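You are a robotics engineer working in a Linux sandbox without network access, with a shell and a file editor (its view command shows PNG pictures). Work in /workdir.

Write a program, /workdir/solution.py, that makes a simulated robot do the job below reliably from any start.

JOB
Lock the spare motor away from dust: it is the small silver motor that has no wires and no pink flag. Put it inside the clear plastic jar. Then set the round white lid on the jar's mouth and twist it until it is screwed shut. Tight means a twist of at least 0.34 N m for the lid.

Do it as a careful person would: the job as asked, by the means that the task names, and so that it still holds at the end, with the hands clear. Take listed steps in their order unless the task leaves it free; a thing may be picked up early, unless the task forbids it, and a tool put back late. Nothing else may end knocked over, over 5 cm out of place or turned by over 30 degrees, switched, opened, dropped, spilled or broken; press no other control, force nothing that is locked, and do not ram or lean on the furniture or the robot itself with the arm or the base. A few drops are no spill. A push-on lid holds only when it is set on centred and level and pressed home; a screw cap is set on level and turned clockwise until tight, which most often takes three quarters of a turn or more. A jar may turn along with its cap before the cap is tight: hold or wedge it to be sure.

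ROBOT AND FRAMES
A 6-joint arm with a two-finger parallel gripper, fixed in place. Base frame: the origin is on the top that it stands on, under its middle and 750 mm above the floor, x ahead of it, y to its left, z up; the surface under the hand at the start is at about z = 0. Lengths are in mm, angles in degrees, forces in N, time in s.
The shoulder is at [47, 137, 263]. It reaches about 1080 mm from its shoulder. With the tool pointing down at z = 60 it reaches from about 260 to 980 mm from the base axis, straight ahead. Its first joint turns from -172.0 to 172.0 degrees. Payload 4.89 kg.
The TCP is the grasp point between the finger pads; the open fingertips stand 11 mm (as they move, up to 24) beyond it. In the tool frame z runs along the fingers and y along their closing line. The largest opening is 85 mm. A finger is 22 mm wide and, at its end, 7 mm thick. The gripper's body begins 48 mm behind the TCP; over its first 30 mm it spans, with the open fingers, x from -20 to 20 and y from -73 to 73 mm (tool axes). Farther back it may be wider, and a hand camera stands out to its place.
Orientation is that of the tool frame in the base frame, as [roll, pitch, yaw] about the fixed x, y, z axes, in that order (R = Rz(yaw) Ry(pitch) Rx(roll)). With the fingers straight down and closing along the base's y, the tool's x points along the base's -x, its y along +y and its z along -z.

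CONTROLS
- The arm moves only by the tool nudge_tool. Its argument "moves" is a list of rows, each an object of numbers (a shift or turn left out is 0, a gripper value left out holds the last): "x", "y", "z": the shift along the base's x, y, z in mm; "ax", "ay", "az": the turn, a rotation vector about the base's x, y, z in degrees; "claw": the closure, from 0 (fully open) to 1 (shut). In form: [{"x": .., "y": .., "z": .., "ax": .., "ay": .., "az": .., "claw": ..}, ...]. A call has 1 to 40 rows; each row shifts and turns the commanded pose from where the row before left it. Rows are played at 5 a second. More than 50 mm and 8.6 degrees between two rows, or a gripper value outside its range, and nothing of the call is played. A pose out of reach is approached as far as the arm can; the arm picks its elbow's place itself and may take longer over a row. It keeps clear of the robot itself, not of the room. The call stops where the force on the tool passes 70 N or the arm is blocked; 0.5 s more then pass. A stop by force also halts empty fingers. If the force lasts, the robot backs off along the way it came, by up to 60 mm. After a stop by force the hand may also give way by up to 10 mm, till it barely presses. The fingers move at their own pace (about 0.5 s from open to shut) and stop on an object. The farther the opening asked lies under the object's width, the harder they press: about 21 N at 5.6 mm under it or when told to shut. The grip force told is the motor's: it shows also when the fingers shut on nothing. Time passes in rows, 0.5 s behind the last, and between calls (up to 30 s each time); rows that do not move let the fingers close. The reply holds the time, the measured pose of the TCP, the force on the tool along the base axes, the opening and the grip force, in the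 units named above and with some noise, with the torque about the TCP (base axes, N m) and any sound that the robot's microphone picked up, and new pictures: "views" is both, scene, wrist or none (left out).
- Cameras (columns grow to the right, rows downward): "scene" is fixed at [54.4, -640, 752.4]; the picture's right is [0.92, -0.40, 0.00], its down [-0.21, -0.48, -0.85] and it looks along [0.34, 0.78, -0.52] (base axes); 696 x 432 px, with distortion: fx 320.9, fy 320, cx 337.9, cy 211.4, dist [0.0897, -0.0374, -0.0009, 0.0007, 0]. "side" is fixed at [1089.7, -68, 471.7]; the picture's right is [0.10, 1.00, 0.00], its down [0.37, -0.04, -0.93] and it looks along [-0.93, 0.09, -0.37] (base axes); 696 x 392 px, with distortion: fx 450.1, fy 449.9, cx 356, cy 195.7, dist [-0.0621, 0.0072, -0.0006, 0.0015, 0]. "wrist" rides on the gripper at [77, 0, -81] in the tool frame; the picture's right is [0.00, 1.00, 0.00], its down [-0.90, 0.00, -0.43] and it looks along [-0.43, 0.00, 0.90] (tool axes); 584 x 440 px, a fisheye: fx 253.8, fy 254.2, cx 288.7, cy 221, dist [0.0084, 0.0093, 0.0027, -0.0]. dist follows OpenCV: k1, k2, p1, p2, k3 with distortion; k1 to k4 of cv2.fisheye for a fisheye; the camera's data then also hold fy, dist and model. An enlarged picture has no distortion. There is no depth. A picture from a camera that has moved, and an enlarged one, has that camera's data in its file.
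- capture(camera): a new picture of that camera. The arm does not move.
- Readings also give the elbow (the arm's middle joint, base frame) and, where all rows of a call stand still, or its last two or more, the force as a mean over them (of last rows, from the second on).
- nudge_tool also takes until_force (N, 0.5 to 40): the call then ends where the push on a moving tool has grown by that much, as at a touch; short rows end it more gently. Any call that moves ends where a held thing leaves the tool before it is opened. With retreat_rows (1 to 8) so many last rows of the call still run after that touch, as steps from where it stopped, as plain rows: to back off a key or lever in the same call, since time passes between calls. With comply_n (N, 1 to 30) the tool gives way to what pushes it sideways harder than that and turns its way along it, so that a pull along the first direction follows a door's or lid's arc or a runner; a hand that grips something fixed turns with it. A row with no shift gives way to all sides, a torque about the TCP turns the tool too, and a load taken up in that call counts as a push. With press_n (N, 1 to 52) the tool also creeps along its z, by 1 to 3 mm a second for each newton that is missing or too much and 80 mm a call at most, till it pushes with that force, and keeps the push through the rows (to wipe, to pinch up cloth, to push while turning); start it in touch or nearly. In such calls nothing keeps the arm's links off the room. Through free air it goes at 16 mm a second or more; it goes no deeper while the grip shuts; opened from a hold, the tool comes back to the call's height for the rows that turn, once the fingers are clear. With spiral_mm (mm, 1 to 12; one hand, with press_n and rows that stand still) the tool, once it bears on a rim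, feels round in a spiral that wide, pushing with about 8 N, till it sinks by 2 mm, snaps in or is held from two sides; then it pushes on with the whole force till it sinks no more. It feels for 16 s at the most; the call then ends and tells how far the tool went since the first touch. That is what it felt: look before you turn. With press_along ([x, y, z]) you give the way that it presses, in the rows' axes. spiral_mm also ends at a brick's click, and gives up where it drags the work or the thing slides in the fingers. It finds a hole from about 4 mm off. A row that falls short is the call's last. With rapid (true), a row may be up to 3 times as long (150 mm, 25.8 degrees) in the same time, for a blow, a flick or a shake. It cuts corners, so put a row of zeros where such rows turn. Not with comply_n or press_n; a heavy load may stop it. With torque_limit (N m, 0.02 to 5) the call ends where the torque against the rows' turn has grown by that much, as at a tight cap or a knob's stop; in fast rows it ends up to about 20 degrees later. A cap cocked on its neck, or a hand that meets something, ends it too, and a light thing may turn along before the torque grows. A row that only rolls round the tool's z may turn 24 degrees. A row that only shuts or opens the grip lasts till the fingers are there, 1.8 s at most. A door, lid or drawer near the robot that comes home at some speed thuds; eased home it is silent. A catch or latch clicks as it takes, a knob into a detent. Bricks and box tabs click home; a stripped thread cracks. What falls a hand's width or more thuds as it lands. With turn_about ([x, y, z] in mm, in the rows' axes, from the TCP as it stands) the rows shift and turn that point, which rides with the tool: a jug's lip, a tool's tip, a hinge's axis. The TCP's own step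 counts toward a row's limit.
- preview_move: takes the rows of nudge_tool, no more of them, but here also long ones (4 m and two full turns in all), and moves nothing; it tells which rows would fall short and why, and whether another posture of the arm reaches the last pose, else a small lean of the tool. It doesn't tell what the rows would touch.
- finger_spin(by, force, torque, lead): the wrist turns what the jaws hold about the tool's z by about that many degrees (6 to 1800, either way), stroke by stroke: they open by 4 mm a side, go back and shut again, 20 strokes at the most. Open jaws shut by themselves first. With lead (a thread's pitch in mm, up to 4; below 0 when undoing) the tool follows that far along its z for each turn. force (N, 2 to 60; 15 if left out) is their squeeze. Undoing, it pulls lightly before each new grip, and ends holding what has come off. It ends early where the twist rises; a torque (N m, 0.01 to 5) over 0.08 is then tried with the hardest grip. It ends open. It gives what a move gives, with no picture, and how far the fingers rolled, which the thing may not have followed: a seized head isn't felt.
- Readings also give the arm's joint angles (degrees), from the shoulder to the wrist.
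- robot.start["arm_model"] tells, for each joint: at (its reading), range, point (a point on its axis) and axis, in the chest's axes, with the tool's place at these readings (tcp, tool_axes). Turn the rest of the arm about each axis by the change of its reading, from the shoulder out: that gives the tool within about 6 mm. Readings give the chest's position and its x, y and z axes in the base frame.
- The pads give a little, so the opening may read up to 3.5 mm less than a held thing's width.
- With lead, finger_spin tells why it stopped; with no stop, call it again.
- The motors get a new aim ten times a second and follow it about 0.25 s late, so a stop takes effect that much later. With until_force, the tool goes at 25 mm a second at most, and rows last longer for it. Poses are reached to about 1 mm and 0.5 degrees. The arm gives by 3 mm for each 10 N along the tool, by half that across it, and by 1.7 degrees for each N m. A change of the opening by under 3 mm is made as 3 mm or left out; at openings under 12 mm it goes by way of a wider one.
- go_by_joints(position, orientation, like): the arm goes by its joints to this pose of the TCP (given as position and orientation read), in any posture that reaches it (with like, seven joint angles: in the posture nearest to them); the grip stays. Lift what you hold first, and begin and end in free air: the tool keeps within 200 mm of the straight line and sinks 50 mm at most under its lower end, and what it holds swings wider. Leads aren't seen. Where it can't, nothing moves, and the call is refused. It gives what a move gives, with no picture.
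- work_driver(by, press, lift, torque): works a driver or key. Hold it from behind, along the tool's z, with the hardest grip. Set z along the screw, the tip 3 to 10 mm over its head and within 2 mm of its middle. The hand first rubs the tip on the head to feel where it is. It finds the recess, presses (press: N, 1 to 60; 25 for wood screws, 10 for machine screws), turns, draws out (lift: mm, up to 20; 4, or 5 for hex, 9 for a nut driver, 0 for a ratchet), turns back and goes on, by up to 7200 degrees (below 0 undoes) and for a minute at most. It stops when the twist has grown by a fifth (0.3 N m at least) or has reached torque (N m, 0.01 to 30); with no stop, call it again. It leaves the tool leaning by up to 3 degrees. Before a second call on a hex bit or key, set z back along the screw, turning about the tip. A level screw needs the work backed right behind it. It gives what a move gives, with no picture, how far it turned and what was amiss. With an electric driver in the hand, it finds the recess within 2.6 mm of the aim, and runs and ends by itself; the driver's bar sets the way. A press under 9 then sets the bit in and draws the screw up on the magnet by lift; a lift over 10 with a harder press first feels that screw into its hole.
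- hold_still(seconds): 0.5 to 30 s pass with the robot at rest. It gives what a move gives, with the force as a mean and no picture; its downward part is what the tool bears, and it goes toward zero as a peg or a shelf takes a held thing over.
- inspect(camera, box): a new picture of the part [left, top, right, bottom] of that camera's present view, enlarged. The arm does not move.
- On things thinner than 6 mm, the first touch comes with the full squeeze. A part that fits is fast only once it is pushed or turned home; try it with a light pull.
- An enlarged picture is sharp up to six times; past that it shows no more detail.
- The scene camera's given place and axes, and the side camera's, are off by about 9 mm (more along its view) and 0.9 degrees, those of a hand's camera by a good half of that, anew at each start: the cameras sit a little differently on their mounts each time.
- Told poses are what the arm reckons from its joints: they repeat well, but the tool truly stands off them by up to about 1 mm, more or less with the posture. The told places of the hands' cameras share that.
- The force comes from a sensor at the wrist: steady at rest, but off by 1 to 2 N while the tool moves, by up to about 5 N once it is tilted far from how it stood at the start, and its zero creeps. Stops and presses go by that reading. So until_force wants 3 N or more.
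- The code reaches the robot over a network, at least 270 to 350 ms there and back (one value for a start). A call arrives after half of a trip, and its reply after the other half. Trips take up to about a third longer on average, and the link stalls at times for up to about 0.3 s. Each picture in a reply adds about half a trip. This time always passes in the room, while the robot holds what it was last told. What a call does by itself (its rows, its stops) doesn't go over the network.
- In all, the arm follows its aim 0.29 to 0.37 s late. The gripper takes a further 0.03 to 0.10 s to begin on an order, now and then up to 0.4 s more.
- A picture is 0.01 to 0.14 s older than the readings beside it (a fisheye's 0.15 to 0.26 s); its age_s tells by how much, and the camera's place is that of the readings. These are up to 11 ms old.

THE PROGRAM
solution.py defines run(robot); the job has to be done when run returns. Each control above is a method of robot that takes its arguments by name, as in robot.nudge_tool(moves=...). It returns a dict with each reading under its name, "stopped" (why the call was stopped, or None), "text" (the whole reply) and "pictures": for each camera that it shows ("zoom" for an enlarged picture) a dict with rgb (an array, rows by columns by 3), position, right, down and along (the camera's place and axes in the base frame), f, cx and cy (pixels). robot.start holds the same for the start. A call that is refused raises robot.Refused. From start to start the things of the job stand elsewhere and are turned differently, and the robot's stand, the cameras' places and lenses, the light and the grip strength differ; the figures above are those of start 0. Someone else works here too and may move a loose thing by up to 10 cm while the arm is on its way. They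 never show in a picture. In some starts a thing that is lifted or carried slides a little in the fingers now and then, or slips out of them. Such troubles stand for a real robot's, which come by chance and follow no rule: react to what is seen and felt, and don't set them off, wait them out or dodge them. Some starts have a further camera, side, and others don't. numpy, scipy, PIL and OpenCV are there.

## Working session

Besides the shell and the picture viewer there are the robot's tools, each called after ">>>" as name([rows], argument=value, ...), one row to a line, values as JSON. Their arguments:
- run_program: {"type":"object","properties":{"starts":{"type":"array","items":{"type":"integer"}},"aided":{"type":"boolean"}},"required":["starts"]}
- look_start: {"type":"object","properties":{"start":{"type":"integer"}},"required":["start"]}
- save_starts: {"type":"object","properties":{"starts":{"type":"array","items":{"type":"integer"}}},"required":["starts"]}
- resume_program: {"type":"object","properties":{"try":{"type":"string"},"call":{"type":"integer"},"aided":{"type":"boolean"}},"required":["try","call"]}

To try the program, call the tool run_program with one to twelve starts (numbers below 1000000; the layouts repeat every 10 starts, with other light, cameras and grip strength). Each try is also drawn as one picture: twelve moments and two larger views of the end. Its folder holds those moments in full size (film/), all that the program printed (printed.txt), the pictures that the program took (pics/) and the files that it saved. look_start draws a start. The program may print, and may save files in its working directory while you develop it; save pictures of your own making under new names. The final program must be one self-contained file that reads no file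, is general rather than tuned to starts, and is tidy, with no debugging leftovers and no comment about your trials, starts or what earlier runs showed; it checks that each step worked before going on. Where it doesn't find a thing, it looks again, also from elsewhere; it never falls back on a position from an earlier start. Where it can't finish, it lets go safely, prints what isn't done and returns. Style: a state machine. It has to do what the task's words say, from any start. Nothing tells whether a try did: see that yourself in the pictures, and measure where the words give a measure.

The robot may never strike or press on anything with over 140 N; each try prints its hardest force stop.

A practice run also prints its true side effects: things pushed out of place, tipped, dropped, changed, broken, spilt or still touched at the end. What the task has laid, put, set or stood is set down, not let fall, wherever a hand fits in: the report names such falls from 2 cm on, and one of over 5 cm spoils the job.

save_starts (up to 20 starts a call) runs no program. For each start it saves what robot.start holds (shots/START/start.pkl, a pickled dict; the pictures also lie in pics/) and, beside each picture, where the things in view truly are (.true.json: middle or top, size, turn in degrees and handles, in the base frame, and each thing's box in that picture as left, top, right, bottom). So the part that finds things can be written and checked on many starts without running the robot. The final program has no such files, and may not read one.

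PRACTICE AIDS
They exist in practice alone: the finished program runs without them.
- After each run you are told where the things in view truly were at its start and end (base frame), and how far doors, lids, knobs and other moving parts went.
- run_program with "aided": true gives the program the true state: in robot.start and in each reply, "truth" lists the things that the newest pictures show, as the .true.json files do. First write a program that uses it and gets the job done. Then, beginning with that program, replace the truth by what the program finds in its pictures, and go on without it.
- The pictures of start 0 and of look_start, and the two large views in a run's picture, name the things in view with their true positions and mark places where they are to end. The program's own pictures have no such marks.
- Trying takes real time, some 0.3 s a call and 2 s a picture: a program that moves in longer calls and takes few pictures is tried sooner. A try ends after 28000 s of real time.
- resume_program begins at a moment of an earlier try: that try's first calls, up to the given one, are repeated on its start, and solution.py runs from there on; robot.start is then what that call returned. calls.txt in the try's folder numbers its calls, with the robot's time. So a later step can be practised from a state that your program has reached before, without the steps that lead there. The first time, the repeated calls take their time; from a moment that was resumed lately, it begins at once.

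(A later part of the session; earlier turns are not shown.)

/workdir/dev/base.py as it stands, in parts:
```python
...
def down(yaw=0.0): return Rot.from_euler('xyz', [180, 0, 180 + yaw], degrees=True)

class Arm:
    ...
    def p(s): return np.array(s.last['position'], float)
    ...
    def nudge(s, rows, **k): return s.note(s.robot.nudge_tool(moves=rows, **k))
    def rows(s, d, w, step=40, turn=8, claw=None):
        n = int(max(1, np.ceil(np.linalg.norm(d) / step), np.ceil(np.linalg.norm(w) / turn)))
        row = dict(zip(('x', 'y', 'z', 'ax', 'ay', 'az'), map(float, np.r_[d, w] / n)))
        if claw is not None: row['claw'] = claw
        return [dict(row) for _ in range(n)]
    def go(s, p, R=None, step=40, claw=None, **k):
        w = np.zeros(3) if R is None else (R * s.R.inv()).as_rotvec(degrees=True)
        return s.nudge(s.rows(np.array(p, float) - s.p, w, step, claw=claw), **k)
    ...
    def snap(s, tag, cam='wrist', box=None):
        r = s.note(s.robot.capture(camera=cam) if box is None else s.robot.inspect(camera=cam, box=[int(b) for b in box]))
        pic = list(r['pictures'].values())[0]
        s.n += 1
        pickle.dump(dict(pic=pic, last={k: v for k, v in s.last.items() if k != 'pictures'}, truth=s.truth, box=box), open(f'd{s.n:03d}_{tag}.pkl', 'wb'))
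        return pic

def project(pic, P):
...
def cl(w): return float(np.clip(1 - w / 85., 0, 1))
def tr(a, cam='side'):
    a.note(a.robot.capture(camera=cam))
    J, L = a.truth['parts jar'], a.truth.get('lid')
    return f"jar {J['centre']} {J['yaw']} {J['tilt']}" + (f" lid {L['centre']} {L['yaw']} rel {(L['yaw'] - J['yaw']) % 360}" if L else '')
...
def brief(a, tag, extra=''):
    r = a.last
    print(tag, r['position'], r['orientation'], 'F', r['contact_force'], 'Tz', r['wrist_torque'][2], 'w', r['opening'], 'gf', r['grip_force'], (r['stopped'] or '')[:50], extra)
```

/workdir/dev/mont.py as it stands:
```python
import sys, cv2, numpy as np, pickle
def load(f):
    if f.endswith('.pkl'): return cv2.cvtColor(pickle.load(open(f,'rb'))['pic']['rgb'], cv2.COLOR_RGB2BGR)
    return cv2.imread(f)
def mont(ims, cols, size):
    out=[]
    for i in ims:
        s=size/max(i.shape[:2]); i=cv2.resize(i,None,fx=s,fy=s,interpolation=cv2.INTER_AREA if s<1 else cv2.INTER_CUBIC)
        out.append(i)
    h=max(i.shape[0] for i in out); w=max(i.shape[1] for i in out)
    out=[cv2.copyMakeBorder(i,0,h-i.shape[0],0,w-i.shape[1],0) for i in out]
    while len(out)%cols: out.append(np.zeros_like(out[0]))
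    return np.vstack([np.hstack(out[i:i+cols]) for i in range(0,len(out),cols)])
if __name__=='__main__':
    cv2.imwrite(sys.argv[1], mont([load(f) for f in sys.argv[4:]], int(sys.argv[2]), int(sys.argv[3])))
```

>>> resume_program(try="003_start0", call=26, aided=true)

```text
start 0: the program ran to its end; ended at 119 s after 44 calls; force stops 0; side effects: scrap jar/cap is still touched; picture: runs/013_start0/film.png
truly, at the start (base frame, mm): spare motor middle [369.0, 73.0, 8.0], turned -39.0 degrees; parts jar middle [299.0, -161.0, 49.0], turned -100.0 degrees; green and black wire middle [587.0, 130.0, 3.0]; blue and red wire middle [588.0, 129.0, 3.0]; blue and red wire middle [574.0, 96.0, 3.0]; green and black wire middle [573.0, 94.0, 4.0]; far gear motor middle [572.0, 86.0, 5.0], turned 176.0 degrees; far small motor middle [554.0, 75.0, 8.0], turned -176.0 degrees; right pad forward key middle [583.0, 6.0, 25.0], slid to -0.0 (shut 0.0, open 2.0); near small motor middle [617.0, 31.0, 8.0], turned -172.0 degrees; near small motor flag middle [617.0, 26.0, 8.0], turned to -0.0 degrees (shut 0.0, open 360.0); right pad outer key middle [597.0, -7.0, 25.0], slid to -0.0 (shut 0.0, open 2.0); wire spool middle [650.0, 350.0, 14.0], turned 120.0 degrees; near gear motor middle [636.0, 37.0, 5.0], turned -154.0 degrees; right pad inner key middle [572.0, -9.0, 25.0], slid to -0.0 (shut 0.0, open 2.0); left pad forward key middle [517.0, -2.0, 25.0], slid to -0.0 (shut 0.0, open 2.0)
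truly, at the end (base frame, mm): spare motor middle [302.0, -164.0, 12.0], turned -160.0 degrees; parts jar middle [302.0, -164.0, 49.0], turned -170.0 degrees; lid middle [302.0, -164.0, 94.0], turned 132.0 degrees; left pad outer key middle [504.0, -16.0, 25.0], slid to -0.0 (shut 0.0, open 2.0); left pad reverse key middle [519.0, -29.0, 25.0], slid to -0.0 (shut 0.0, open 2.0); left pad forward key middle [517.0, -2.0, 25.0], slid to -0.0 (shut 0.0, open 2.0); left pad inner key middle [532.0, -15.0, 25.0], slid to -0.0 (shut 0.0, open 2.0); lithium cell middle [553.0, -40.0, 9.0], turned 6.0 degrees; remote control lid middle [550.0, -20.0, 20.0], turned to -0.0 degrees (shut 0.0, open 125.0); remote control middle [551.0, -18.0, 10.0], turned 6.0 degrees; bottle cap middle [291.0, 130.0, 10.0], turned 30.0 degrees; bottle cap middle [237.0, 130.0, 10.0], turned 0.0 degrees; right pad inner key middle [572.0, -9.0, 25.0], slid to -0.0 (shut 0.0, open 2.0); right pad reverse key middle [585.0, -22.0, 25.0], slid to -0.0 (shut 0.0, open 2.0); parts tray middle [265.0, 150.0, 11.0], turned -4.0 degrees; tape roll middle [430.0, 130.0, 5.0], turned 0.0 degrees
truly, parts that move: right pad forward key slides from 0 (shut) to 2 (open) mm: -0 at the start, -0 to -0 on the way, -0 at the end; near small motor flag turns from 0 (shut) to 360 (open) degrees: -0 at the start, -0 to -0 on the way, -0 at the end; right pad outer key slides from 0 (shut) to 2 (open) mm: -0 at the start, -0 to -0 on the way, -0 at the end; right pad inner key slides from 0 (shut) to 2 (open) mm: -0 at the start, -0 to -0 on the way, -0 at the end; left pad forward key slides from 0 (shut) to 2 (open) mm: -0 at the start, -0 to -0 on the way, -0 at the end; left pad outer key slides from 0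 (shut) to 2 (open) mm: -0 at the start, -0 to -0 on the way, -0 at the end; left pad reverse key slides from 0 (shut) to 2 (open) mm: -0 at the start, -0 to -0 on the way, -0 at the end; left pad inner key slides from 0 (shut) to 2 (open) mm: -0 at the start, -0 to -0 on the way, -0 at the end
 [-0.2, 0.3, 0.1] Tz -0.01 w 67.2 gf 21.2 stopped in row 3: the torque grew by the amount as jar [299.0, -162.0, 49.0] -109.0 0 lid [299.0, -162.0, 95.0] -127.0 rel 342.0
stopped in row 3: the torque grew by the amount asked; the commanded pose is now the measured one
rest [300.5, -163.0, 106.2] [179.8, 0.2, 53.5] F [-0.5, 0.4, 9.9] Tz 0.0 w 67.2 gf 21.0  
lim 0.09 [300.7, -163.4, 106.2] [179.6, 0.2, 46.0] F [-0.4, 0.3, 1.4] Tz -0.02 w 67.2 gf 20.8 stopped in row 7: the torque grew by the amount as jar [300.0, -163.0, 49.0] -109.0 0 lid [300.0, -163.0, 95.0] -134.0 rel 335.0
rest [301.2, -164.0, 105.5] [179.5, 0.3, 46.1] F [-2.6, 3.9, 24.5] Tz -0.02 w 67.2 gf 21.0  
lim 0.12 [301.4, -164.0, 105.3] [179.3, 0.4, 31.2] F [-1.0, -0.2, 13.6] Tz 0.05 w 67.2 gf 21.2  jar [300.0, -164.0, 49.0] -110.0 0 lid [300.0, -164.0, 94.0] -149.0 rel 321.0
rest [301.4, -164.1, 104.5] [179.3, 0.3, 31.1] F [-0.3, -1.1, 13.6] Tz 0.0 w 67.2 gf 20.8  
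lim 0.15 [301.4, -164.3, 104.2] [179.4, 0.2, 16.5] F [-0.1, -1.1, 12.2] Tz 0.11 w 67.2 gf 20.8  jar [300.0, -164.0, 49.0] -111.0 0 lid [300.0, -164.0, 94.0] -164.0 rel 307.0
rest [301.2, -164.5, 103.3] [179.6, -0.1, 16.2] F [1.3, -1.4, 9.4] Tz 0.03 w 67.2 gf 20.5  
lim 0.18 [301.5, -164.7, 103.2] [179.7, 0.0, 11.9] F [-0.3, 0.1, 1.1] Tz -0.02 w 67.2 gf 20.9 stopped in row 4: the torque grew by the amount as jar [300.0, -164.0, 49.0] -113.0 0 lid [300.0, -164.0, 94.0] -168.0 rel 305.0
rest [301.9, -165.1, 102.7] [179.5, -0.1, 12.0] F [-2.4, 3.4, 22.9] Tz -0.01 w 67.2 gf 21.0  
lim 0.21 [302.2, -165.9, 102.8] [179.3, -0.2, -2.5] F [0.9, -0.1, 15.1] Tz 0.09 w 67.2 gf 20.8  jar [301.0, -165.0, 49.0] -126.0 0 lid [301.0, -165.0, 94.0] 177.0 rel 303.0
rest [302.7, -165.9, 102.2] [179.1, -0.2, -2.7] F [-2.5, 3.0, 21.3] Tz -0.01 w 67.2 gf 20.3  
lim 0.24 [302.1, -166.7, 102.0] [179.3, -0.3, -17.5] F [0.8, -1.0, 14.8] Tz 0.11 w 67.2 gf 20.3  jar [301.0, -166.0, 49.0] -141.0 0 lid [301.0, -166.0, 94.0] 162.0 rel 303.0
rest [302.2, -166.6, 101.7] [179.5, -0.5, -17.7] F [-2.0, 2.7, 23.1] Tz -0.01 w 67.2 gf 20.4  
lim 0.27 [303.3, -165.4, 101.1] [179.5, -0.3, -32.5] F [-0.6, 0.5, 15.7] Tz 0.14 w 67.2 gf 20.3  jar [302.0, -164.0, 49.0] -155.0 0 lid [302.0, -164.0, 94.0] 147.0 rel 302.0
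rest [302.4, -165.5, 100.4] [179.5, -0.5, -32.8] F [0.3, 1.7, 23.1] Tz 0.01 w 67.2 gf 20.6  
lim 0.3 [302.6, -165.9, 100.2] [179.5, -0.4, -47.6] F [1.3, -1.1, 15.2] Tz 0.09 w 67.2 gf 20.4  jar [301.0, -164.0, 49.0] -170.0 0 lid [301.0, -164.0, 94.0] 132.0 rel 302.0
```

```bash
cd /workdir; cut -c1-190 runs/013_start0/printed.txt | head -8
```

```text
press [299.6, -161.2, 109.6] [180.0, -0.2, -89.9] F [-1.6, 3.8, 13.9] Tz -0.01 w 67.2 gf 20.8  
turn [299.4, -161.9, 108.7] [-180.0, -0.3, -161.6] F [-1.2, 1.9, 12.8] Tz 0.07 w 67.2 gf 20.6  jar [300.0, -161.0, 49.0] -105.0 0 lid [300.0, -161.0, 96.0] 18.0 rel 123.0
turn [299.5, -161.8, 107.7] [179.8, 0.0, 126.5] F [1.1, 1.5, 12.1] Tz 0.06 w 67.2 gf 20.6  jar [300.0, -162.0, 49.0] -107.0 0 lid [300.0, -162.0, 95.0] -54.0 rel 53.0
turn [300.1, -162.1, 107.0] [179.7, 0.1, 54.2] F [2.5, -1.2, 11.5] Tz 0.06 w 67.2 gf 20.8  jar [299.0, -163.0, 49.0] -110.0 0 lid [299.0, -162.0, 95.0] -126.0 rel 344.0
trim [300.2, -162.4, 106.9] [179.9, 0.1, 54.0] F [-1.8, 0.2, 17.8] Tz -0.01 w 67.2 gf 20.7  
rest [300.3, -162.5, 106.6] [179.9, 0.2, 53.9] F [0.6, -2.8, 6.7] Tz -0.03 w 67.2 gf 20.6  
lim 0.06 [300.0, -162.2, 106.5] [179.9, 0.0, 53.4] F [-0.2, 0.3, 0.1] Tz -0.01 w 67.2 gf 21.2 stopped in row 3: the torque grew by the amount as jar [299.0, -162.0, 49.0] -109.0 0 lid [299.0
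stopped in row 3: the torque grew by the amount asked; the commanded pose is now the measured one
```

```bash
cd /workdir; cat dev/base.py > solution.py; cat >> solution.py <<'EOF'

def tip(w): return 11 + np.sqrt(57.5**2 - (37 - (85.4 - w) / 2)**2) - 44
def run(robot):
    a = Arm(robot)
    j = np.array([299.5, -162., 101.5])
    a.go(j + [0, 0, 60], down(0), claw=cl(48))
    def RR(h): return Rot.from_euler('z', h, degrees=True) * Rot.from_euler('y', 76, degrees=True) * down(0)
    c = np.array([-11, 0, tip(48)])
    def head():
        z = a.R.apply([0, 0, -1]); return round(np.degrees(np.arctan2(z[1], z[0])), 1)
    def turn(n, d, **k): a.nudge([{'az': d}] * n, turn_about=list(map(float, a.R.apply(c))), **k)
    R = RR(0)
    a.go(j + [0, 0, 40] - R.apply(c), R); a.go(j + [0, 0, 8] - R.apply(c), R)
    for d in (-1, -3):
        for lim in (0.08, 0.12, 0.16, 0.22, 0.3):
            R = RR(-15); a.go(j + [0, 0, 8] - R.apply(c), R); a.nudge([{}] * 2); t0 = a.last['wrist_torque'][2]
            turn(int(18 / -d), d, torque_limit=lim); print('free', d, lim, head(), t0, a.last['wrist_torque'][2], bool(a.last['stopped']))
    def press(h, f=50):
        R = RR(h); a.go(a.p + [0, 0, 12]); a.go(j + [0, 0, 6] - R.apply(c), R)
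        a.go(j + [0, 0, -8] - R.apply(c), R, until_force=4)
        a.nudge([{'z': -2}] * 4)
        for k in range(2):
            F = a.last['contact_force']
            a.nudge([{'z': float(np.clip((F[2] - f) * .22, -4, 4)) / 2}] * 2)
        brief(a, 'press')
    press(0); turn(8, -3, torque_limit=0.25); brief(a, f'run {head()}', tr(a, 'scene'))
    for lim in (0.3, 0.36, 0.42, 0.48, 0.54, 0.6):
        press(-15); turn(10, -2, torque_limit=lim); brief(a, f'lim {lim} {head()}', tr(a, 'scene'))
        if 'ound' in a.last['text'] or 'crack' in a.last['text']: print(a.last['text'])
    a.go(a.p + [0, 0, 45])
EOF
```

```text
(no output)
```

>>> resume_program(try="006_start0", call=30, aided=true)

```text
start 0: the program ran to its end; ended at 205 s after 90 calls; force stops 0; side effects: none; picture: runs/014_start0/film.png
truly, at the start (base frame, mm): spare motor middle [369.0, 73.0, 8.0], turned -39.0 degrees; parts jar middle [299.0, -161.0, 49.0], turned -100.0 degrees; green and black wire middle [587.0, 130.0, 3.0]; blue and red wire middle [588.0, 129.0, 3.0]; blue and red wire middle [574.0, 96.0, 3.0]; green and black wire middle [573.0, 94.0, 4.0]; far gear motor middle [572.0, 86.0, 5.0], turned 176.0 degrees; far small motor middle [554.0, 75.0, 8.0], turned -176.0 degrees; right pad forward key middle [583.0, 6.0, 25.0], slid to -0.0 (shut 0.0, open 2.0); near small motor middle [617.0, 31.0, 8.0], turned -172.0 degrees; near small motor flag middle [617.0, 26.0, 8.0], turned to -0.0 degrees (shut 0.0, open 360.0); right pad outer key middle [597.0, -7.0, 25.0], slid to -0.0 (shut 0.0, open 2.0); wire spool middle [650.0, 350.0, 14.0], turned 120.0 degrees; near gear motor middle [636.0, 37.0, 5.0], turned -154.0 degrees; right pad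 inner key middle [572.0, -9.0, 25.0], slid to -0.0 (shut 0.0, open 2.0); left pad forward key middle [517.0, -2.0, 25.0], slid to -0.0 (shut 0.0, open 2.0)
truly, at the end (base frame, mm): spare motor middle [298.0, -161.0, 12.0], turned -120.0 degrees; parts jar middle [298.0, -162.0, 49.0], turned -130.0 degrees; lid middle [298.0, -162.0, 94.0], turned 160.0 degrees; left pad outer key middle [504.0, -16.0, 25.0], slid to -0.0 (shut 0.0, open 2.0); left pad reverse key middle [519.0, -29.0, 25.0], slid to -0.0 (shut 0.0, open 2.0); left pad forward key middle [517.0, -2.0, 25.0], slid to -0.0 (shut 0.0, open 2.0); left pad inner key middle [532.0, -15.0, 25.0], slid to -0.0 (shut 0.0, open 2.0); lithium cell middle [553.0, -40.0, 9.0], turned 6.0 degrees; remote control lid middle [550.0, -20.0, 20.0], turned to -0.0 degrees (shut 0.0, open 125.0); remote control middle [551.0, -18.0, 10.0], turned 6.0 degrees; right pad inner key middle [572.0, -9.0, 25.0], slid to -0.0 (shut 0.0, open 2.0); bottle cap middle [291.0, 130.0, 10.0], turned 30.0 degrees; right pad reverse key middle [585.0, -22.0, 25.0], slid to -0.0 (shut 0.0, open 2.0); bottle cap middle [237.0, 130.0, 10.0], turned 0.0 degrees; right pad forward key middle [583.0, 6.0, 25.0], slid to -0.0 (shut 0.0, open 2.0); right pad outer key middle [597.0, -7.0, 25.0], slid to -0.0 (shut 0.0, open 2.0)
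truly, parts that move: right pad forward key slides from 0 (shut) to 2 (open) mm: -0 at the start, -0 to -0 on the way, -0 at the end; near small motor flag turns from 0 (shut) to 360 (open) degrees: -0 at the start, -0 to -0 on the way, -0 at the end; right pad outer key slides from 0 (shut) to 2 (open) mm: -0 at the start, -0 to -0 on the way, -0 at the end; right pad inner key slides from 0 (shut) to 2 (open) mm: -0 at the start, -0 to -0 on the way, -0 at the end; left pad forward key slides from 0 (shut) to 2 (open) mm: -0 at the start, -0 to -0 on the way, -0 at the end; left pad outer key slides from 0 (shut) to 2 (open) mm: -0 at the start, -0 to -0 on the way, -0 at the end; left pad reverse key slides from 0 (shut) to 2 (open) mm: -0 at the start, -0 to -0 on the way, -0 at the end; left pad inner key slides from 0 (shut) to 2 (open) mm: -0 at the start, -0 to -0 on the way, -0 at the end
 -0.18 False
free -1 0.16 -33.0 -0.17 -0.11 False
free -1 0.22 -33.2 -0.14 -0.13 False
free -1 0.3 -32.9 -0.17 -0.12 False
free -3 0.08 -17.2 -0.14 -0.16 True
free -3 0.12 -32.4 -0.05 -0.13 False
free -3 0.16 -33.2 -0.16 -0.13 False
free -3 0.22 -32.7 -0.17 -0.08 False
free -3 0.3 -33.0 -0.1 -0.15 False
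press [318.2, -162.4, 116.3] [-179.8, -77.7, 179.8] F [-0.6, -1.9, 49.4] Tz -0.11 w 48.3 gf 0.9  
run -23.8 [316.4, -170.3, 116.3] [179.9, -77.7, 156.3] F [-0.4, -1.0, 48.1] Tz -0.06 w 48.9 gf 0.6  jar [299.0, -162.0, 49.0] -114.0 0 lid [299.0, -162.0, 94.0] -153.0 rel 321.0
press [317.3, -166.8, 116.0] [179.5, -77.9, 165.7] F [0.0, 0.3, 48.7] Tz -0.15 w 48.9 gf 1.0  
lim 0.3 -34.6 [314.6, -172.4, 115.8] [-179.5, -78.0, 144.9] F [0.7, -2.7, 47.8] Tz 0.07 w 49.1 gf 1.7  jar [299.0, -162.0, 49.0] -114.0 0 lid [299.0, -162.0, 94.0] -172.0 rel 302.0
press [317.7, -166.7, 115.7] [179.8, -77.8, 165.1] F [-0.9, -1.4, 49.0] Tz -0.13 w 48.9 gf 0.1  
lim 0.36 -22.6 [316.8, -169.2, 116.6] [179.7, -78.2, 157.7] F [0.6, -0.7, 5.6] Tz -0.22 w 48.1 gf 0.1 stopped in row 6: the torque grew by the amount as jar [299.0, -162.0, 49.0] -113.0 0 lid [299.0, -162.0, 94.0] -178.0 rel 295.0
press [317.2, -166.8, 115.6] [-179.7, -78.0, 165.1] F [-1.1, -1.8, 48.5] Tz -0.09 w 48.9 gf 0.5  
lim 0.42 -17.8 [317.0, -167.9, 116.2] [-179.3, -78.3, 161.5] F [-0.6, -1.1, 4.5] Tz -0.11 w 48.3 gf 0.0 stopped in row 3: the torque grew by the amount as jar [299.0, -162.0, 49.0] -113.0 0 lid [299.0, -162.0, 94.0] 179.0 rel 292.0
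press [317.4, -166.2, 115.6] [-179.7, -77.8, 164.9] F [-0.5, -1.3, 49.3] Tz -0.16 w 48.9 gf 0.7  
lim 0.48 -16.5 [317.5, -167.1, 116.4] [-179.9, -78.3, 163.4] F [-0.4, -0.4, 4.0] Tz -0.16 w 48.3 gf 0.1 stopped in row 3: the torque grew by the amount as jar [299.0, -162.0, 49.0] -113.0 0 lid [299.0, -162.0, 94.0] 177.0 rel 290.0
press [317.0, -166.0, 115.8] [179.8, -77.9, 165.3] F [-0.7, -2.1, 48.3] Tz -0.16 w 48.9 gf 1.0  
lim 0.54 -16.1 [317.0, -166.8, 116.7] [179.2, -78.3, 164.7] F [-0.2, -0.8, 4.3] Tz -0.19 w 48.3 gf 0.1 stopped in row 3: the torque grew by the amount as jar [298.0, -162.0, 49.0] -114.0 0 lid [298.0, -162.0, 94.0] 176.0 rel 290.0
press [317.5, -166.3, 115.4] [-179.8, -78.1, 164.9] F [-0.9, -1.7, 48.0] Tz -0.12 w 48.3 gf 0.3  
lim 0.6 -31.1 [315.2, -171.3, 116.1] [180.0, -78.6, 148.9] F [1.1, -0.9, 5.2] Tz -0.11 w 48.3 gf 0.0 stopped in row 10: the torque grew by the amount a jar [298.0, -162.0, 49.0] -130.0 0 lid [298.0, -162.0, 94.0] 160.0 rel 290.0
```

```bash
cd /workdir; cut -c1-190 runs/014_start0/printed.txt | head -12
```

```text
free -1 0.08 -33.1 -0.11 -0.16 False
free -1 0.12 -33.0 -0.11 -0.18 False
free -1 0.16 -33.0 -0.17 -0.11 False
free -1 0.22 -33.2 -0.14 -0.13 False
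free -1 0.3 -32.9 -0.17 -0.12 False
free -3 0.08 -17.2 -0.14 -0.16 True
free -3 0.12 -32.4 -0.05 -0.13 False
free -3 0.16 -33.2 -0.16 -0.13 False
free -3 0.22 -32.7 -0.17 -0.08 False
free -3 0.3 -33.0 -0.1 -0.15 False
press [318.2, -162.4, 116.3] [-179.8, -77.7, 179.8] F [-0.6, -1.9, 49.4] Tz -0.11 w 48.3 gf 0.9  
run -23.8 [316.4, -170.3, 116.3] [179.9, -77.7, 156.3] F [-0.4, -1.0, 48.1] Tz -0.06 w 48.9 gf 0.6  jar [299.0, -162.0, 49.0] -114.0 0 lid [299.0, -162.0, 94.0] -153.0 rel 321.0
```

```bash
cd /workdir; python3 - <<'EOF'
import json
T={}
for s in range(10):
    for c in ['scene','wrist','side']:
        for s2 in (s,s+10):
            for th in json.load(open(f'shots/{s2}/pics/000_{c}.true.json'))['things']:
                if th['name'] in('spare motor','parts jar','lid'): T.setdefault(s,{})[th['name']]=th['centre'][:2]
print(T)
EOF
cat dev/base.py > solution.py; cat >> solution.py <<'EOF'

def yaw_now(a): return a.last['joint angles'][0] - a.last['joint angles'][-1]
def goy(a, p, yaw, **k):
    j1 = np.degrees(np.arctan2(p[1], p[0]) - np.arcsin(133 / np.hypot(p[0], p[1])))
    yaw = j1 - ((j1 - yaw + 180) % 360 - 180)
    w = (down(yaw) * a.R.inv()).as_rotvec(degrees=True)
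    d = yaw - yaw_now(a)
    if abs(d) > 90: w = np.array([0, 0, d])
    return a.nudge(a.rows(np.array(p, float) - a.p, w, 45), **k)
def look(a, tag, P, yaw, h, ahead, size):
    P = np.array(P, float)
    goy(a, P + [ahead * np.cos(np.radians(yaw)), ahead * np.sin(np.radians(yaw)), h], yaw)
    a.nudge([{}])
    cam = dict(robot_cam); M = a.R.as_matrix()
    cam.update(position=a.p + M @ ct, right=M @ cR[0], down=M @ cR[1], along=M @ cR[2])
    u, v = project(cam, P)[0]; half = 254 * size / np.linalg.norm(P - cam['position'])
    a.snap(tag, 'wrist', [max(0, u - half), max(0, v - half), u + half, v + half])
def run(robot):
    global robot_cam, ct, cR
    a = Arm(robot); rng = np.random.default_rng(int(a.p[0] * 10))
    robot_cam = robot.start['pictures']['wrist']; M = a.R.as_matrix()
    ct = M.T @ (robot_cam['position'] - a.p); cR = [M.T @ robot_cam[k] for k in ('right', 'down', 'along')]
    print(ct, cR)
    goy(a, [470, -50, 380], 0); a.nudge([{}])
    pic = a.snap('survey')
    a.snap('scene', 'scene')
    m = np.array(a.truth['spare motor']['centre']); my = a.truth['spare motor']['yaw']; j = np.array(a.truth['parts jar']['centre'])
    u, v = project(pic, m)[0]; a.snap('mfar', 'wrist', [u - 40, v - 40, u + 40, v + 40])
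    u, v = project(pic, np.array([590., 50, 8]))[0]; a.snap('wired', 'wrist', [u - 50, v - 50, u + 50, v + 50])
    L = np.array(a.truth['lid']['centre']) if 'lid' in a.truth else np.array([600, -210, 8.])
    az = np.degrees(np.arctan2(j[1], j[0])); j[2] = 83
    look(a, 'jar0', j, az, 110, 77, 60)
    look(a, 'jar1', j, az + 90, 70, 50, 60)
    look(a, 'jar2', j, az + 90, 70, 0, 60)
    look(a, 'jar3', j, az - 90, 70, 0, 60)
    look(a, 'jar4', j, az - 90, 70, 77, 60)
    m[2] = 8
    look(a, 'm0', m, 0, 150, 77, 60)
    yaw = (my + 90 + 90) % 180 - 90
    look(a, 'm1', m, yaw, 70, 77, 45)
    look(a, 'm2', m, yaw, 55, 0, 40)
    a.go(a.p + [0, 0, 100])
    L[2] = 15
    look(a, 'lid0', L, 0, 140, 77, 60)
    look(a, 'lid1', L, 0, 50, 0, 55)
EOF
```

```text
{0: {'spare motor': [369.0, 73.0], 'parts jar': [299.0, -161.0], 'lid': [600.0, -210.0]}, 1: {'spare motor': [456.0, 73.0], 'parts jar': [462.0, -311.0], 'lid': [650.0, -210.0]}, 2: {'spare motor': [479.0, 185.0], 'parts jar': [300.0, -260.0], 'lid': [600.0, -210.0]}, 3: {'spare motor': [488.0, 1.0], 'parts jar': [321.0, -109.0], 'lid': [650.0, -210.0]}, 4: {'spare motor': [409.0, 59.0], 'parts jar': [287.0, -205.0], 'lid': [650.0, -210.0]}, 5: {'spare motor': [486.0, 54.0], 'parts jar': [369.0, -205.0]}, 6: {'spare motor': [419.0, -58.0], 'parts jar': [256.0, -213.0]}, 7: {'spare motor': [375.0, -50.0], 'parts jar': [364.0, -214.0]}, 8: {'spare motor': [536.0, -90.0], 'parts jar': [425.0, -214.0]}, 9: {'spare motor': [408.0, 184.0], 'parts jar': [276.0, -206.0], 'lid': [600.0, -210.0]}}
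```

>>> run_program(starts=[1,2,3,4], aided=true)

```text
start 1: the program ran to its end; ended at 49 s after 37 calls; force stops 0; side effects: none; picture: runs/015_start1/film.png
truly, at the start (base frame, mm): spare motor middle [456.0, 73.0, 8.0], turned 145.0 degrees; parts jar middle [462.0, -311.0, 49.0], turned 84.0 degrees; left pad reverse key middle [569.0, -29.0, 25.0], slid to -0.0 (shut 0.0, open 2.0); left pad outer key middle [554.0, -16.0, 25.0], slid to -0.0 (shut 0.0, open 2.0); left pad inner key middle [582.0, -15.0, 25.0], slid to -0.0 (shut 0.0, open 2.0); left pad forward key middle [567.0, -2.0, 25.0], slid to -0.0 (shut 0.0, open 2.0); remote control lid middle [600.0, -20.0, 20.0], turned to -0.0 degrees (shut 0.0, open 125.0); right pad inner key middle [622.0, -9.0, 25.0], slid to -0.0 (shut 0.0, open 2.0); right pad reverse key middle [635.0, -22.0, 25.0], slid to -0.0 (shut 0.0, open 2.0); lithium cell middle [603.0, -40.0, 9.0], turned 6.0 degrees; right pad forward key middle [633.0, 6.0, 25.0], slid to -0.0 (shut 0.0, open 2.0); right pad outer key middle [647.0, -7.0, 25.0], slid to -0.0 (shut 0.0, open 2.0); remote control middle [601.0, -18.0, 10.0], turned 6.0 degrees; lid middle [650.0, -210.0, 8.0], turned 0.0 degrees; far small motor middle [604.0, 75.0, 8.0], turned -176.0 degrees; near small motor middle [667.0, 31.0, 8.0], turned -172.0 degrees
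truly, at the end (base frame, mm): spare motor middle [456.0, 73.0, 8.0], turned 145.0 degrees; parts jar middle [462.0, -311.0, 49.0], turned 84.0 degrees; lid middle [650.0, -210.0, 8.0], turned 0.0 degrees; lithium cell middle [603.0, -40.0, 9.0], turned 6.0 degrees; right pad reverse key middle [635.0, -22.0, 25.0], slid to -0.0 (shut 0.0, open 2.0); remote control lid middle [600.0, -20.0, 20.0], turned to -0.0 degrees (shut 0.0, open 125.0); left pad reverse key middle [569.0, -29.0, 25.0], slid to -0.0 (shut 0.0, open 2.0); remote control middle [601.0, -18.0, 10.0], turned 6.0 degrees; right pad inner key middle [622.0, -9.0, 25.0], slid to -0.0 (shut 0.0, open 2.0); right pad outer key middle [647.0, -7.0, 25.0], slid to -0.0 (shut 0.0, open 2.0); left pad inner key middle [582.0, -15.0, 25.0], slid to -0.0 (shut 0.0, open 2.0); right pad forward key middle [633.0, 6.0, 25.0], slid to -0.0 (shut 0.0, open 2.0); left pad outer key middle [554.0, -16.0, 25.0], slid to -0.0 (shut 0.0, open 2.0); left pad forward key middle [567.0, -2.0, 25.0], slid to -0.0 (shut 0.0, open 2.0); near gear motor flag middle [696.0, 17.0, 5.0], turned to 0.0 degrees (shut 0.0, open 360.0); near small motor flag middle [667.0, 26.0, 8.0], turned to -0.0 degrees (shut 0.0, open 360.0)
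truly, parts that move: left pad reverse key slides from 0 (shut) to 2 (open) mm: -0 at the start, -0 to -0 on the way, -0 at the end; left pad outer key slides from 0 (shut) to 2 (open) mm: -0 at the start, -0 to -0 on the way, -0 at the end; left pad inner key slides from 0 (shut) to 2 (open) mm: -0 at the start, -0 to -0 on the way, -0 at the end; left pad forward key slides from 0 (shut) to 2 (open) mm: -0 at the start, -0 to -0 on the way, -0 at the end; remote control lid turns from 0 (shut) to 125 (open) degrees: -0 at the start, -0 to -0 on the way, -0 at the end; right pad inner key slides from 0 (shut) to 2 (open) mm: -0 at the start, -0 to -0 on the way, -0 at the end; right pad reverse key slides from 0 (shut) to 2 (open) mm: -0 at the start, -0 to -0 on the way, -0 at the end; right pad forward key slides from 0 (shut) to 2 (open) mm: -0 at the start, -0 to -0 on the way, -0 at the end
[ 76.85938379  -0.7        -80.63426768] [array([-1.40139413e-03,  1.00000000e+00, -7.97555322e-04]), array([-0.90175593, -0.0016    , -0.4323268 ]), array([-4.32326798e-01,  1.00000000e-04,  9.01755926e-01])]

start 2: the program ran to its end; ended at 50 s after 37 calls; force stops 0; side effects: none; picture: runs/015_start2/film.png
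truly, at the start (base frame, mm): spare motor middle [479.0, 185.0, 8.0], turned -55.0 degrees; parts jar middle [300.0, -260.0, 49.0], turned -90.0 degrees; lid middle [600.0, -210.0, 8.0], turned 0.0 degrees
truly, at the end (base frame, mm): spare motor middle [415.0, 191.0, 8.0], turned -64.0 degrees; parts jar middle [300.0, -260.0, 49.0], turned -90.0 degrees; lid middle [600.0, -210.0, 8.0], turned 0.0 degrees; lithium cell middle [553.0, -40.0, 9.0], turned 6.0 degrees; right pad reverse key middle [585.0, -22.0, 25.0], slid to -0.0 (shut 0.0, open 2.0); remote control lid middle [550.0, -20.0, 20.0], turned to -0.0 degrees (shut 0.0, open 125.0); left pad reverse key middle [519.0, -29.0, 25.0], slid to -0.0 (shut 0.0, open 2.0); remote control middle [551.0, -18.0, 10.0], turned 6.0 degrees; right pad outer key middle [597.0, -7.0, 25.0], slid to -0.0 (shut 0.0, open 2.0); right pad inner key middle [572.0, -9.0, 25.0], slid to -0.0 (shut 0.0, open 2.0); left pad inner key middle [532.0, -15.0, 25.0], slid to -0.0 (shut 0.0, open 2.0); right pad forward key middle [583.0, 6.0, 25.0], slid to -0.0 (shut 0.0, open 2.0); left pad outer key middle [504.0, -16.0, 25.0], slid to -0.0 (shut 0.0, open 2.0); left pad forward key middle [517.0, -2.0, 25.0], slid to -0.0 (shut 0.0, open 2.0); near gear motor flag middle [646.0, 17.0, 5.0], turned to 0.0 degrees (shut 0.0, open 360.0); near small motor flag middle [617.0, 26.0, 8.0], turned to -0.0 degrees (shut 0.0, open 360.0)
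truly, parts that move: left pad outer key slides from 0 (shut) to 2 (open) mm: -0 at the start, -0 to -0 on the way, -0 at the end; left pad reverse key slides from 0 (shut) to 2 (open) mm: -0 at the start, -0 to -0 on the way, -0 at the end; left pad forward key slides from 0 (shut) to 2 (open) mm: -0 at the start, -0 to -0 on the way, -0 at the end; left pad inner key slides from 0 (shut) to 2 (open) mm: -0 at the start, -0 to -0 on the way, -0 at the end; remote control lid turns from 0 (shut) to 125 (open) degrees: -0 at the start, -0 to -0 on the way, -0 at the end; right pad inner key slides from 0 (shut) to 2 (open) mm: -0 at the start, -0 to -0 on the way, -0 at the end; right pad reverse key slides from 0 (shut) to 2 (open) mm: -0 at the start, -0 to -0 on the way, -0 at the end; right pad forward key slides from 0 (shut) to 2 (open) mm: -0 at the start, -0 to -0 on the way, -0 at the end
[ 77.79970697   0.23578639 -80.        ] [array([ 1.55466661e-03,  1.00000424e+00, -1.00000000e-04]), array([-0.90280369,  0.00132431, -0.43      ]), array([-4.30001789e-01,  6.49506670e-04,  9.02900000e-01])]

start 3: the program ran to its end; ended at 51 s after 37 calls; force stops 0; side effects: none; picture: runs/015_start3/film.png
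truly, at the start (base frame, mm): spare motor middle [488.0, 1.0, 8.0], turned -21.0 degrees; parts jar middle [321.0, -109.0, 49.0], turned 9.0 degrees; lid middle [650.0, -210.0, 8.0], turned 0.0 degrees; left pad reverse key middle [569.0, -29.0, 25.0], slid to -0.0 (shut 0.0, open 2.0)
truly, at the end (base frame, mm): spare motor middle [488.0, 1.0, 8.0], turned -21.0 degrees; parts jar middle [321.0, -109.0, 49.0], turned 9.0 degrees; lid middle [650.0, -210.0, 8.0], turned 0.0 degrees; lithium cell middle [603.0, -40.0, 9.0], turned 6.0 degrees; right pad reverse key middle [635.0, -22.0, 25.0], slid to -0.0 (shut 0.0, open 2.0); remote control lid middle [600.0, -20.0, 20.0], turned to -0.0 degrees (shut 0.0, open 125.0); left pad reverse key middle [569.0, -29.0, 25.0], slid to -0.0 (shut 0.0, open 2.0); remote control middle [601.0, -18.0, 10.0], turned 6.0 degrees; right pad outer key middle [647.0, -7.0, 25.0], slid to -0.0 (shut 0.0, open 2.0); right pad inner key middle [622.0, -9.0, 25.0], slid to -0.0 (shut 0.0, open 2.0); left pad inner key middle [582.0, -15.0, 25.0], slid to -0.0 (shut 0.0, open 2.0); right pad forward key middle [633.0, 6.0, 25.0], slid to -0.0 (shut 0.0, open 2.0); left pad outer key middle [554.0, -16.0, 25.0], slid to -0.0 (shut 0.0, open 2.0); left pad forward key middle [567.0, -2.0, 25.0], slid to -0.0 (shut 0.0, open 2.0); near gear motor flag middle [696.0, 17.0, 5.0], turned to 0.0 degrees (shut 0.0, open 360.0); near small motor flag middle [667.0, 26.0, 8.0], turned to -0.0 degrees (shut 0.0, open 360.0)
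truly, parts that move: left pad reverse key slides from 0 (shut) to 2 (open) mm: -0 at the start, -0 to -0 on the way, -0 at the end; left pad outer key slides from 0 (shut) to 2 (open) mm: -0 at the start, -0 to -0 on the way, -0 at the end; left pad forward key slides from 0 (shut) to 2 (open) mm: -0 at the start, -0 to -0 on the way, -0 at the end; left pad inner key slides from 0 (shut) to 2 (open) mm: -0 at the start, -0 to -0 on the way, -0 at the end; remote control lid turns from 0 (shut) to 125 (open) degrees: -0 at the start, -0 to -0 on the way, -0 at the end; right pad inner key slides from 0 (shut) to 2 (open) mm: -0 at the start, -0 to -0 on the way, -0 at the end; right pad reverse key slides from 0 (shut) to 2 (open) mm: -0 at the start, -0 to -0 on the way, -0 at the end; right pad forward key slides from 0 (shut) to 2 (open) mm: -0 at the start, -0 to -0 on the way, -0 at the end
[ 76.8         -0.63962551 -79.99900549] [array([ 1.60000000e-03,  1.00000127e+00, -1.45330803e-04]), array([-0.9026    ,  0.00144881, -0.43040318]), array([-4.30400000e-01,  7.75334602e-04,  9.02600022e-01])]

start 4: the program ran to its end; ended at 51 s after 37 calls; force stops 0; side effects: none; picture: runs/015_start4/film.png
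truly, at the start (base frame, mm): spare motor middle [409.0, 59.0, 8.0], turned -59.0 degrees; parts jar middle [287.0, -205.0, 49.0], turned -3.0 degrees
truly, at the end (base frame, mm): spare motor middle [409.0, 59.0, 8.0], turned -59.0 degrees; parts jar middle [260.0, -280.0, 49.0], turned -3.0 degrees; lid middle [650.0, -210.0, 8.0], turned 0.0 degrees; lithium cell middle [603.0, -40.0, 9.0], turned 6.0 degrees; left pad reverse key middle [569.0, -29.0, 25.0], slid to -0.0 (shut 0.0, open 2.0); right pad reverse key middle [635.0, -22.0, 25.0], slid to -0.0 (shut 0.0, open 2.0); remote control lid middle [600.0, -20.0, 20.0], turned to -0.0 degrees (shut 0.0, open 125.0); remote control middle [601.0, -18.0, 10.0], turned 6.0 degrees; left pad inner key middle [582.0, -15.0, 25.0], slid to -0.0 (shut 0.0, open 2.0); left pad outer key middle [554.0, -16.0, 25.0], slid to -0.0 (shut 0.0, open 2.0); right pad inner key middle [622.0, -9.0, 25.0], slid to -0.0 (shut 0.0, open 2.0); right pad outer key middle [647.0, -7.0, 25.0], slid to -0.0 (shut 0.0, open 2.0); left pad forward key middle [567.0, -2.0, 25.0], slid to -0.0 (shut 0.0, open 2.0); right pad forward key middle [633.0, 6.0, 25.0], slid to -0.0 (shut 0.0, open 2.0); near small motor flag middle [667.0, 26.0, 8.0], turned to -0.0 degrees (shut 0.0, open 360.0); near small motor middle [667.0, 31.0, 8.0], turned -172.0 degrees
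truly, parts that move: left pad outer key slides from 0 (shut) to 2 (open) mm: -0 at the start, -0 to -0 on the way, -0 at the end; left pad reverse key slides from 0 (shut) to 2 (open) mm: -0 at the start, -0 to -0 on the way, -0 at the end; left pad forward key slides from 0 (shut) to 2 (open) mm: -0 at the start, -0 to -0 on the way, -0 at the end; left pad inner key slides from 0 (shut) to 2 (open) mm: -0 at the start, -0 to -0 on the way, -0 at the end; remote control lid turns from 0 (shut) to 125 (open) degrees: -0 at the start, -0 to -0 on the way, -0 at the end; right pad inner key slides from 0 (shut) to 2 (open) mm: -0 at the start, -0 to -0 on the way, -0 at the end; right pad reverse key slides from 0 (shut) to 2 (open) mm: -0 at the start, -0 to -0 on the way, -0 at the end; right pad forward key slides from 0 (shut) to 2 (open) mm: -0 at the start, -0 to -0 on the way, -0 at the end
[ 7.59000000e+01  3.92773559e-02 -7.98000530e+01] [array([-1.40000000e-03,  1.00000075e+00,  4.45330346e-04]), array([-0.9026    , -0.00104846, -0.43060249]), array([-0.4306    , -0.00097533,  0.90259967])]
```

```bash
cd /workdir; python3 dev/mont.py v/a.png 6 250 $(for s in 1 2 3 4; do ls runs/015_start$s/d*_{mfar,wired,m0,m1,m2,lid1}.pkl; done); python3 dev/mont.py v/b.png 6 250 $(for s in 1 2 3 4; do ls runs/015_start$s/d*_{jar?,lid0}.pkl; done);  python3 dev/mont.py v/c.png 2 584 runs/015_start[1-4]/d*survey.pkl
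```

```text
(no output)
```

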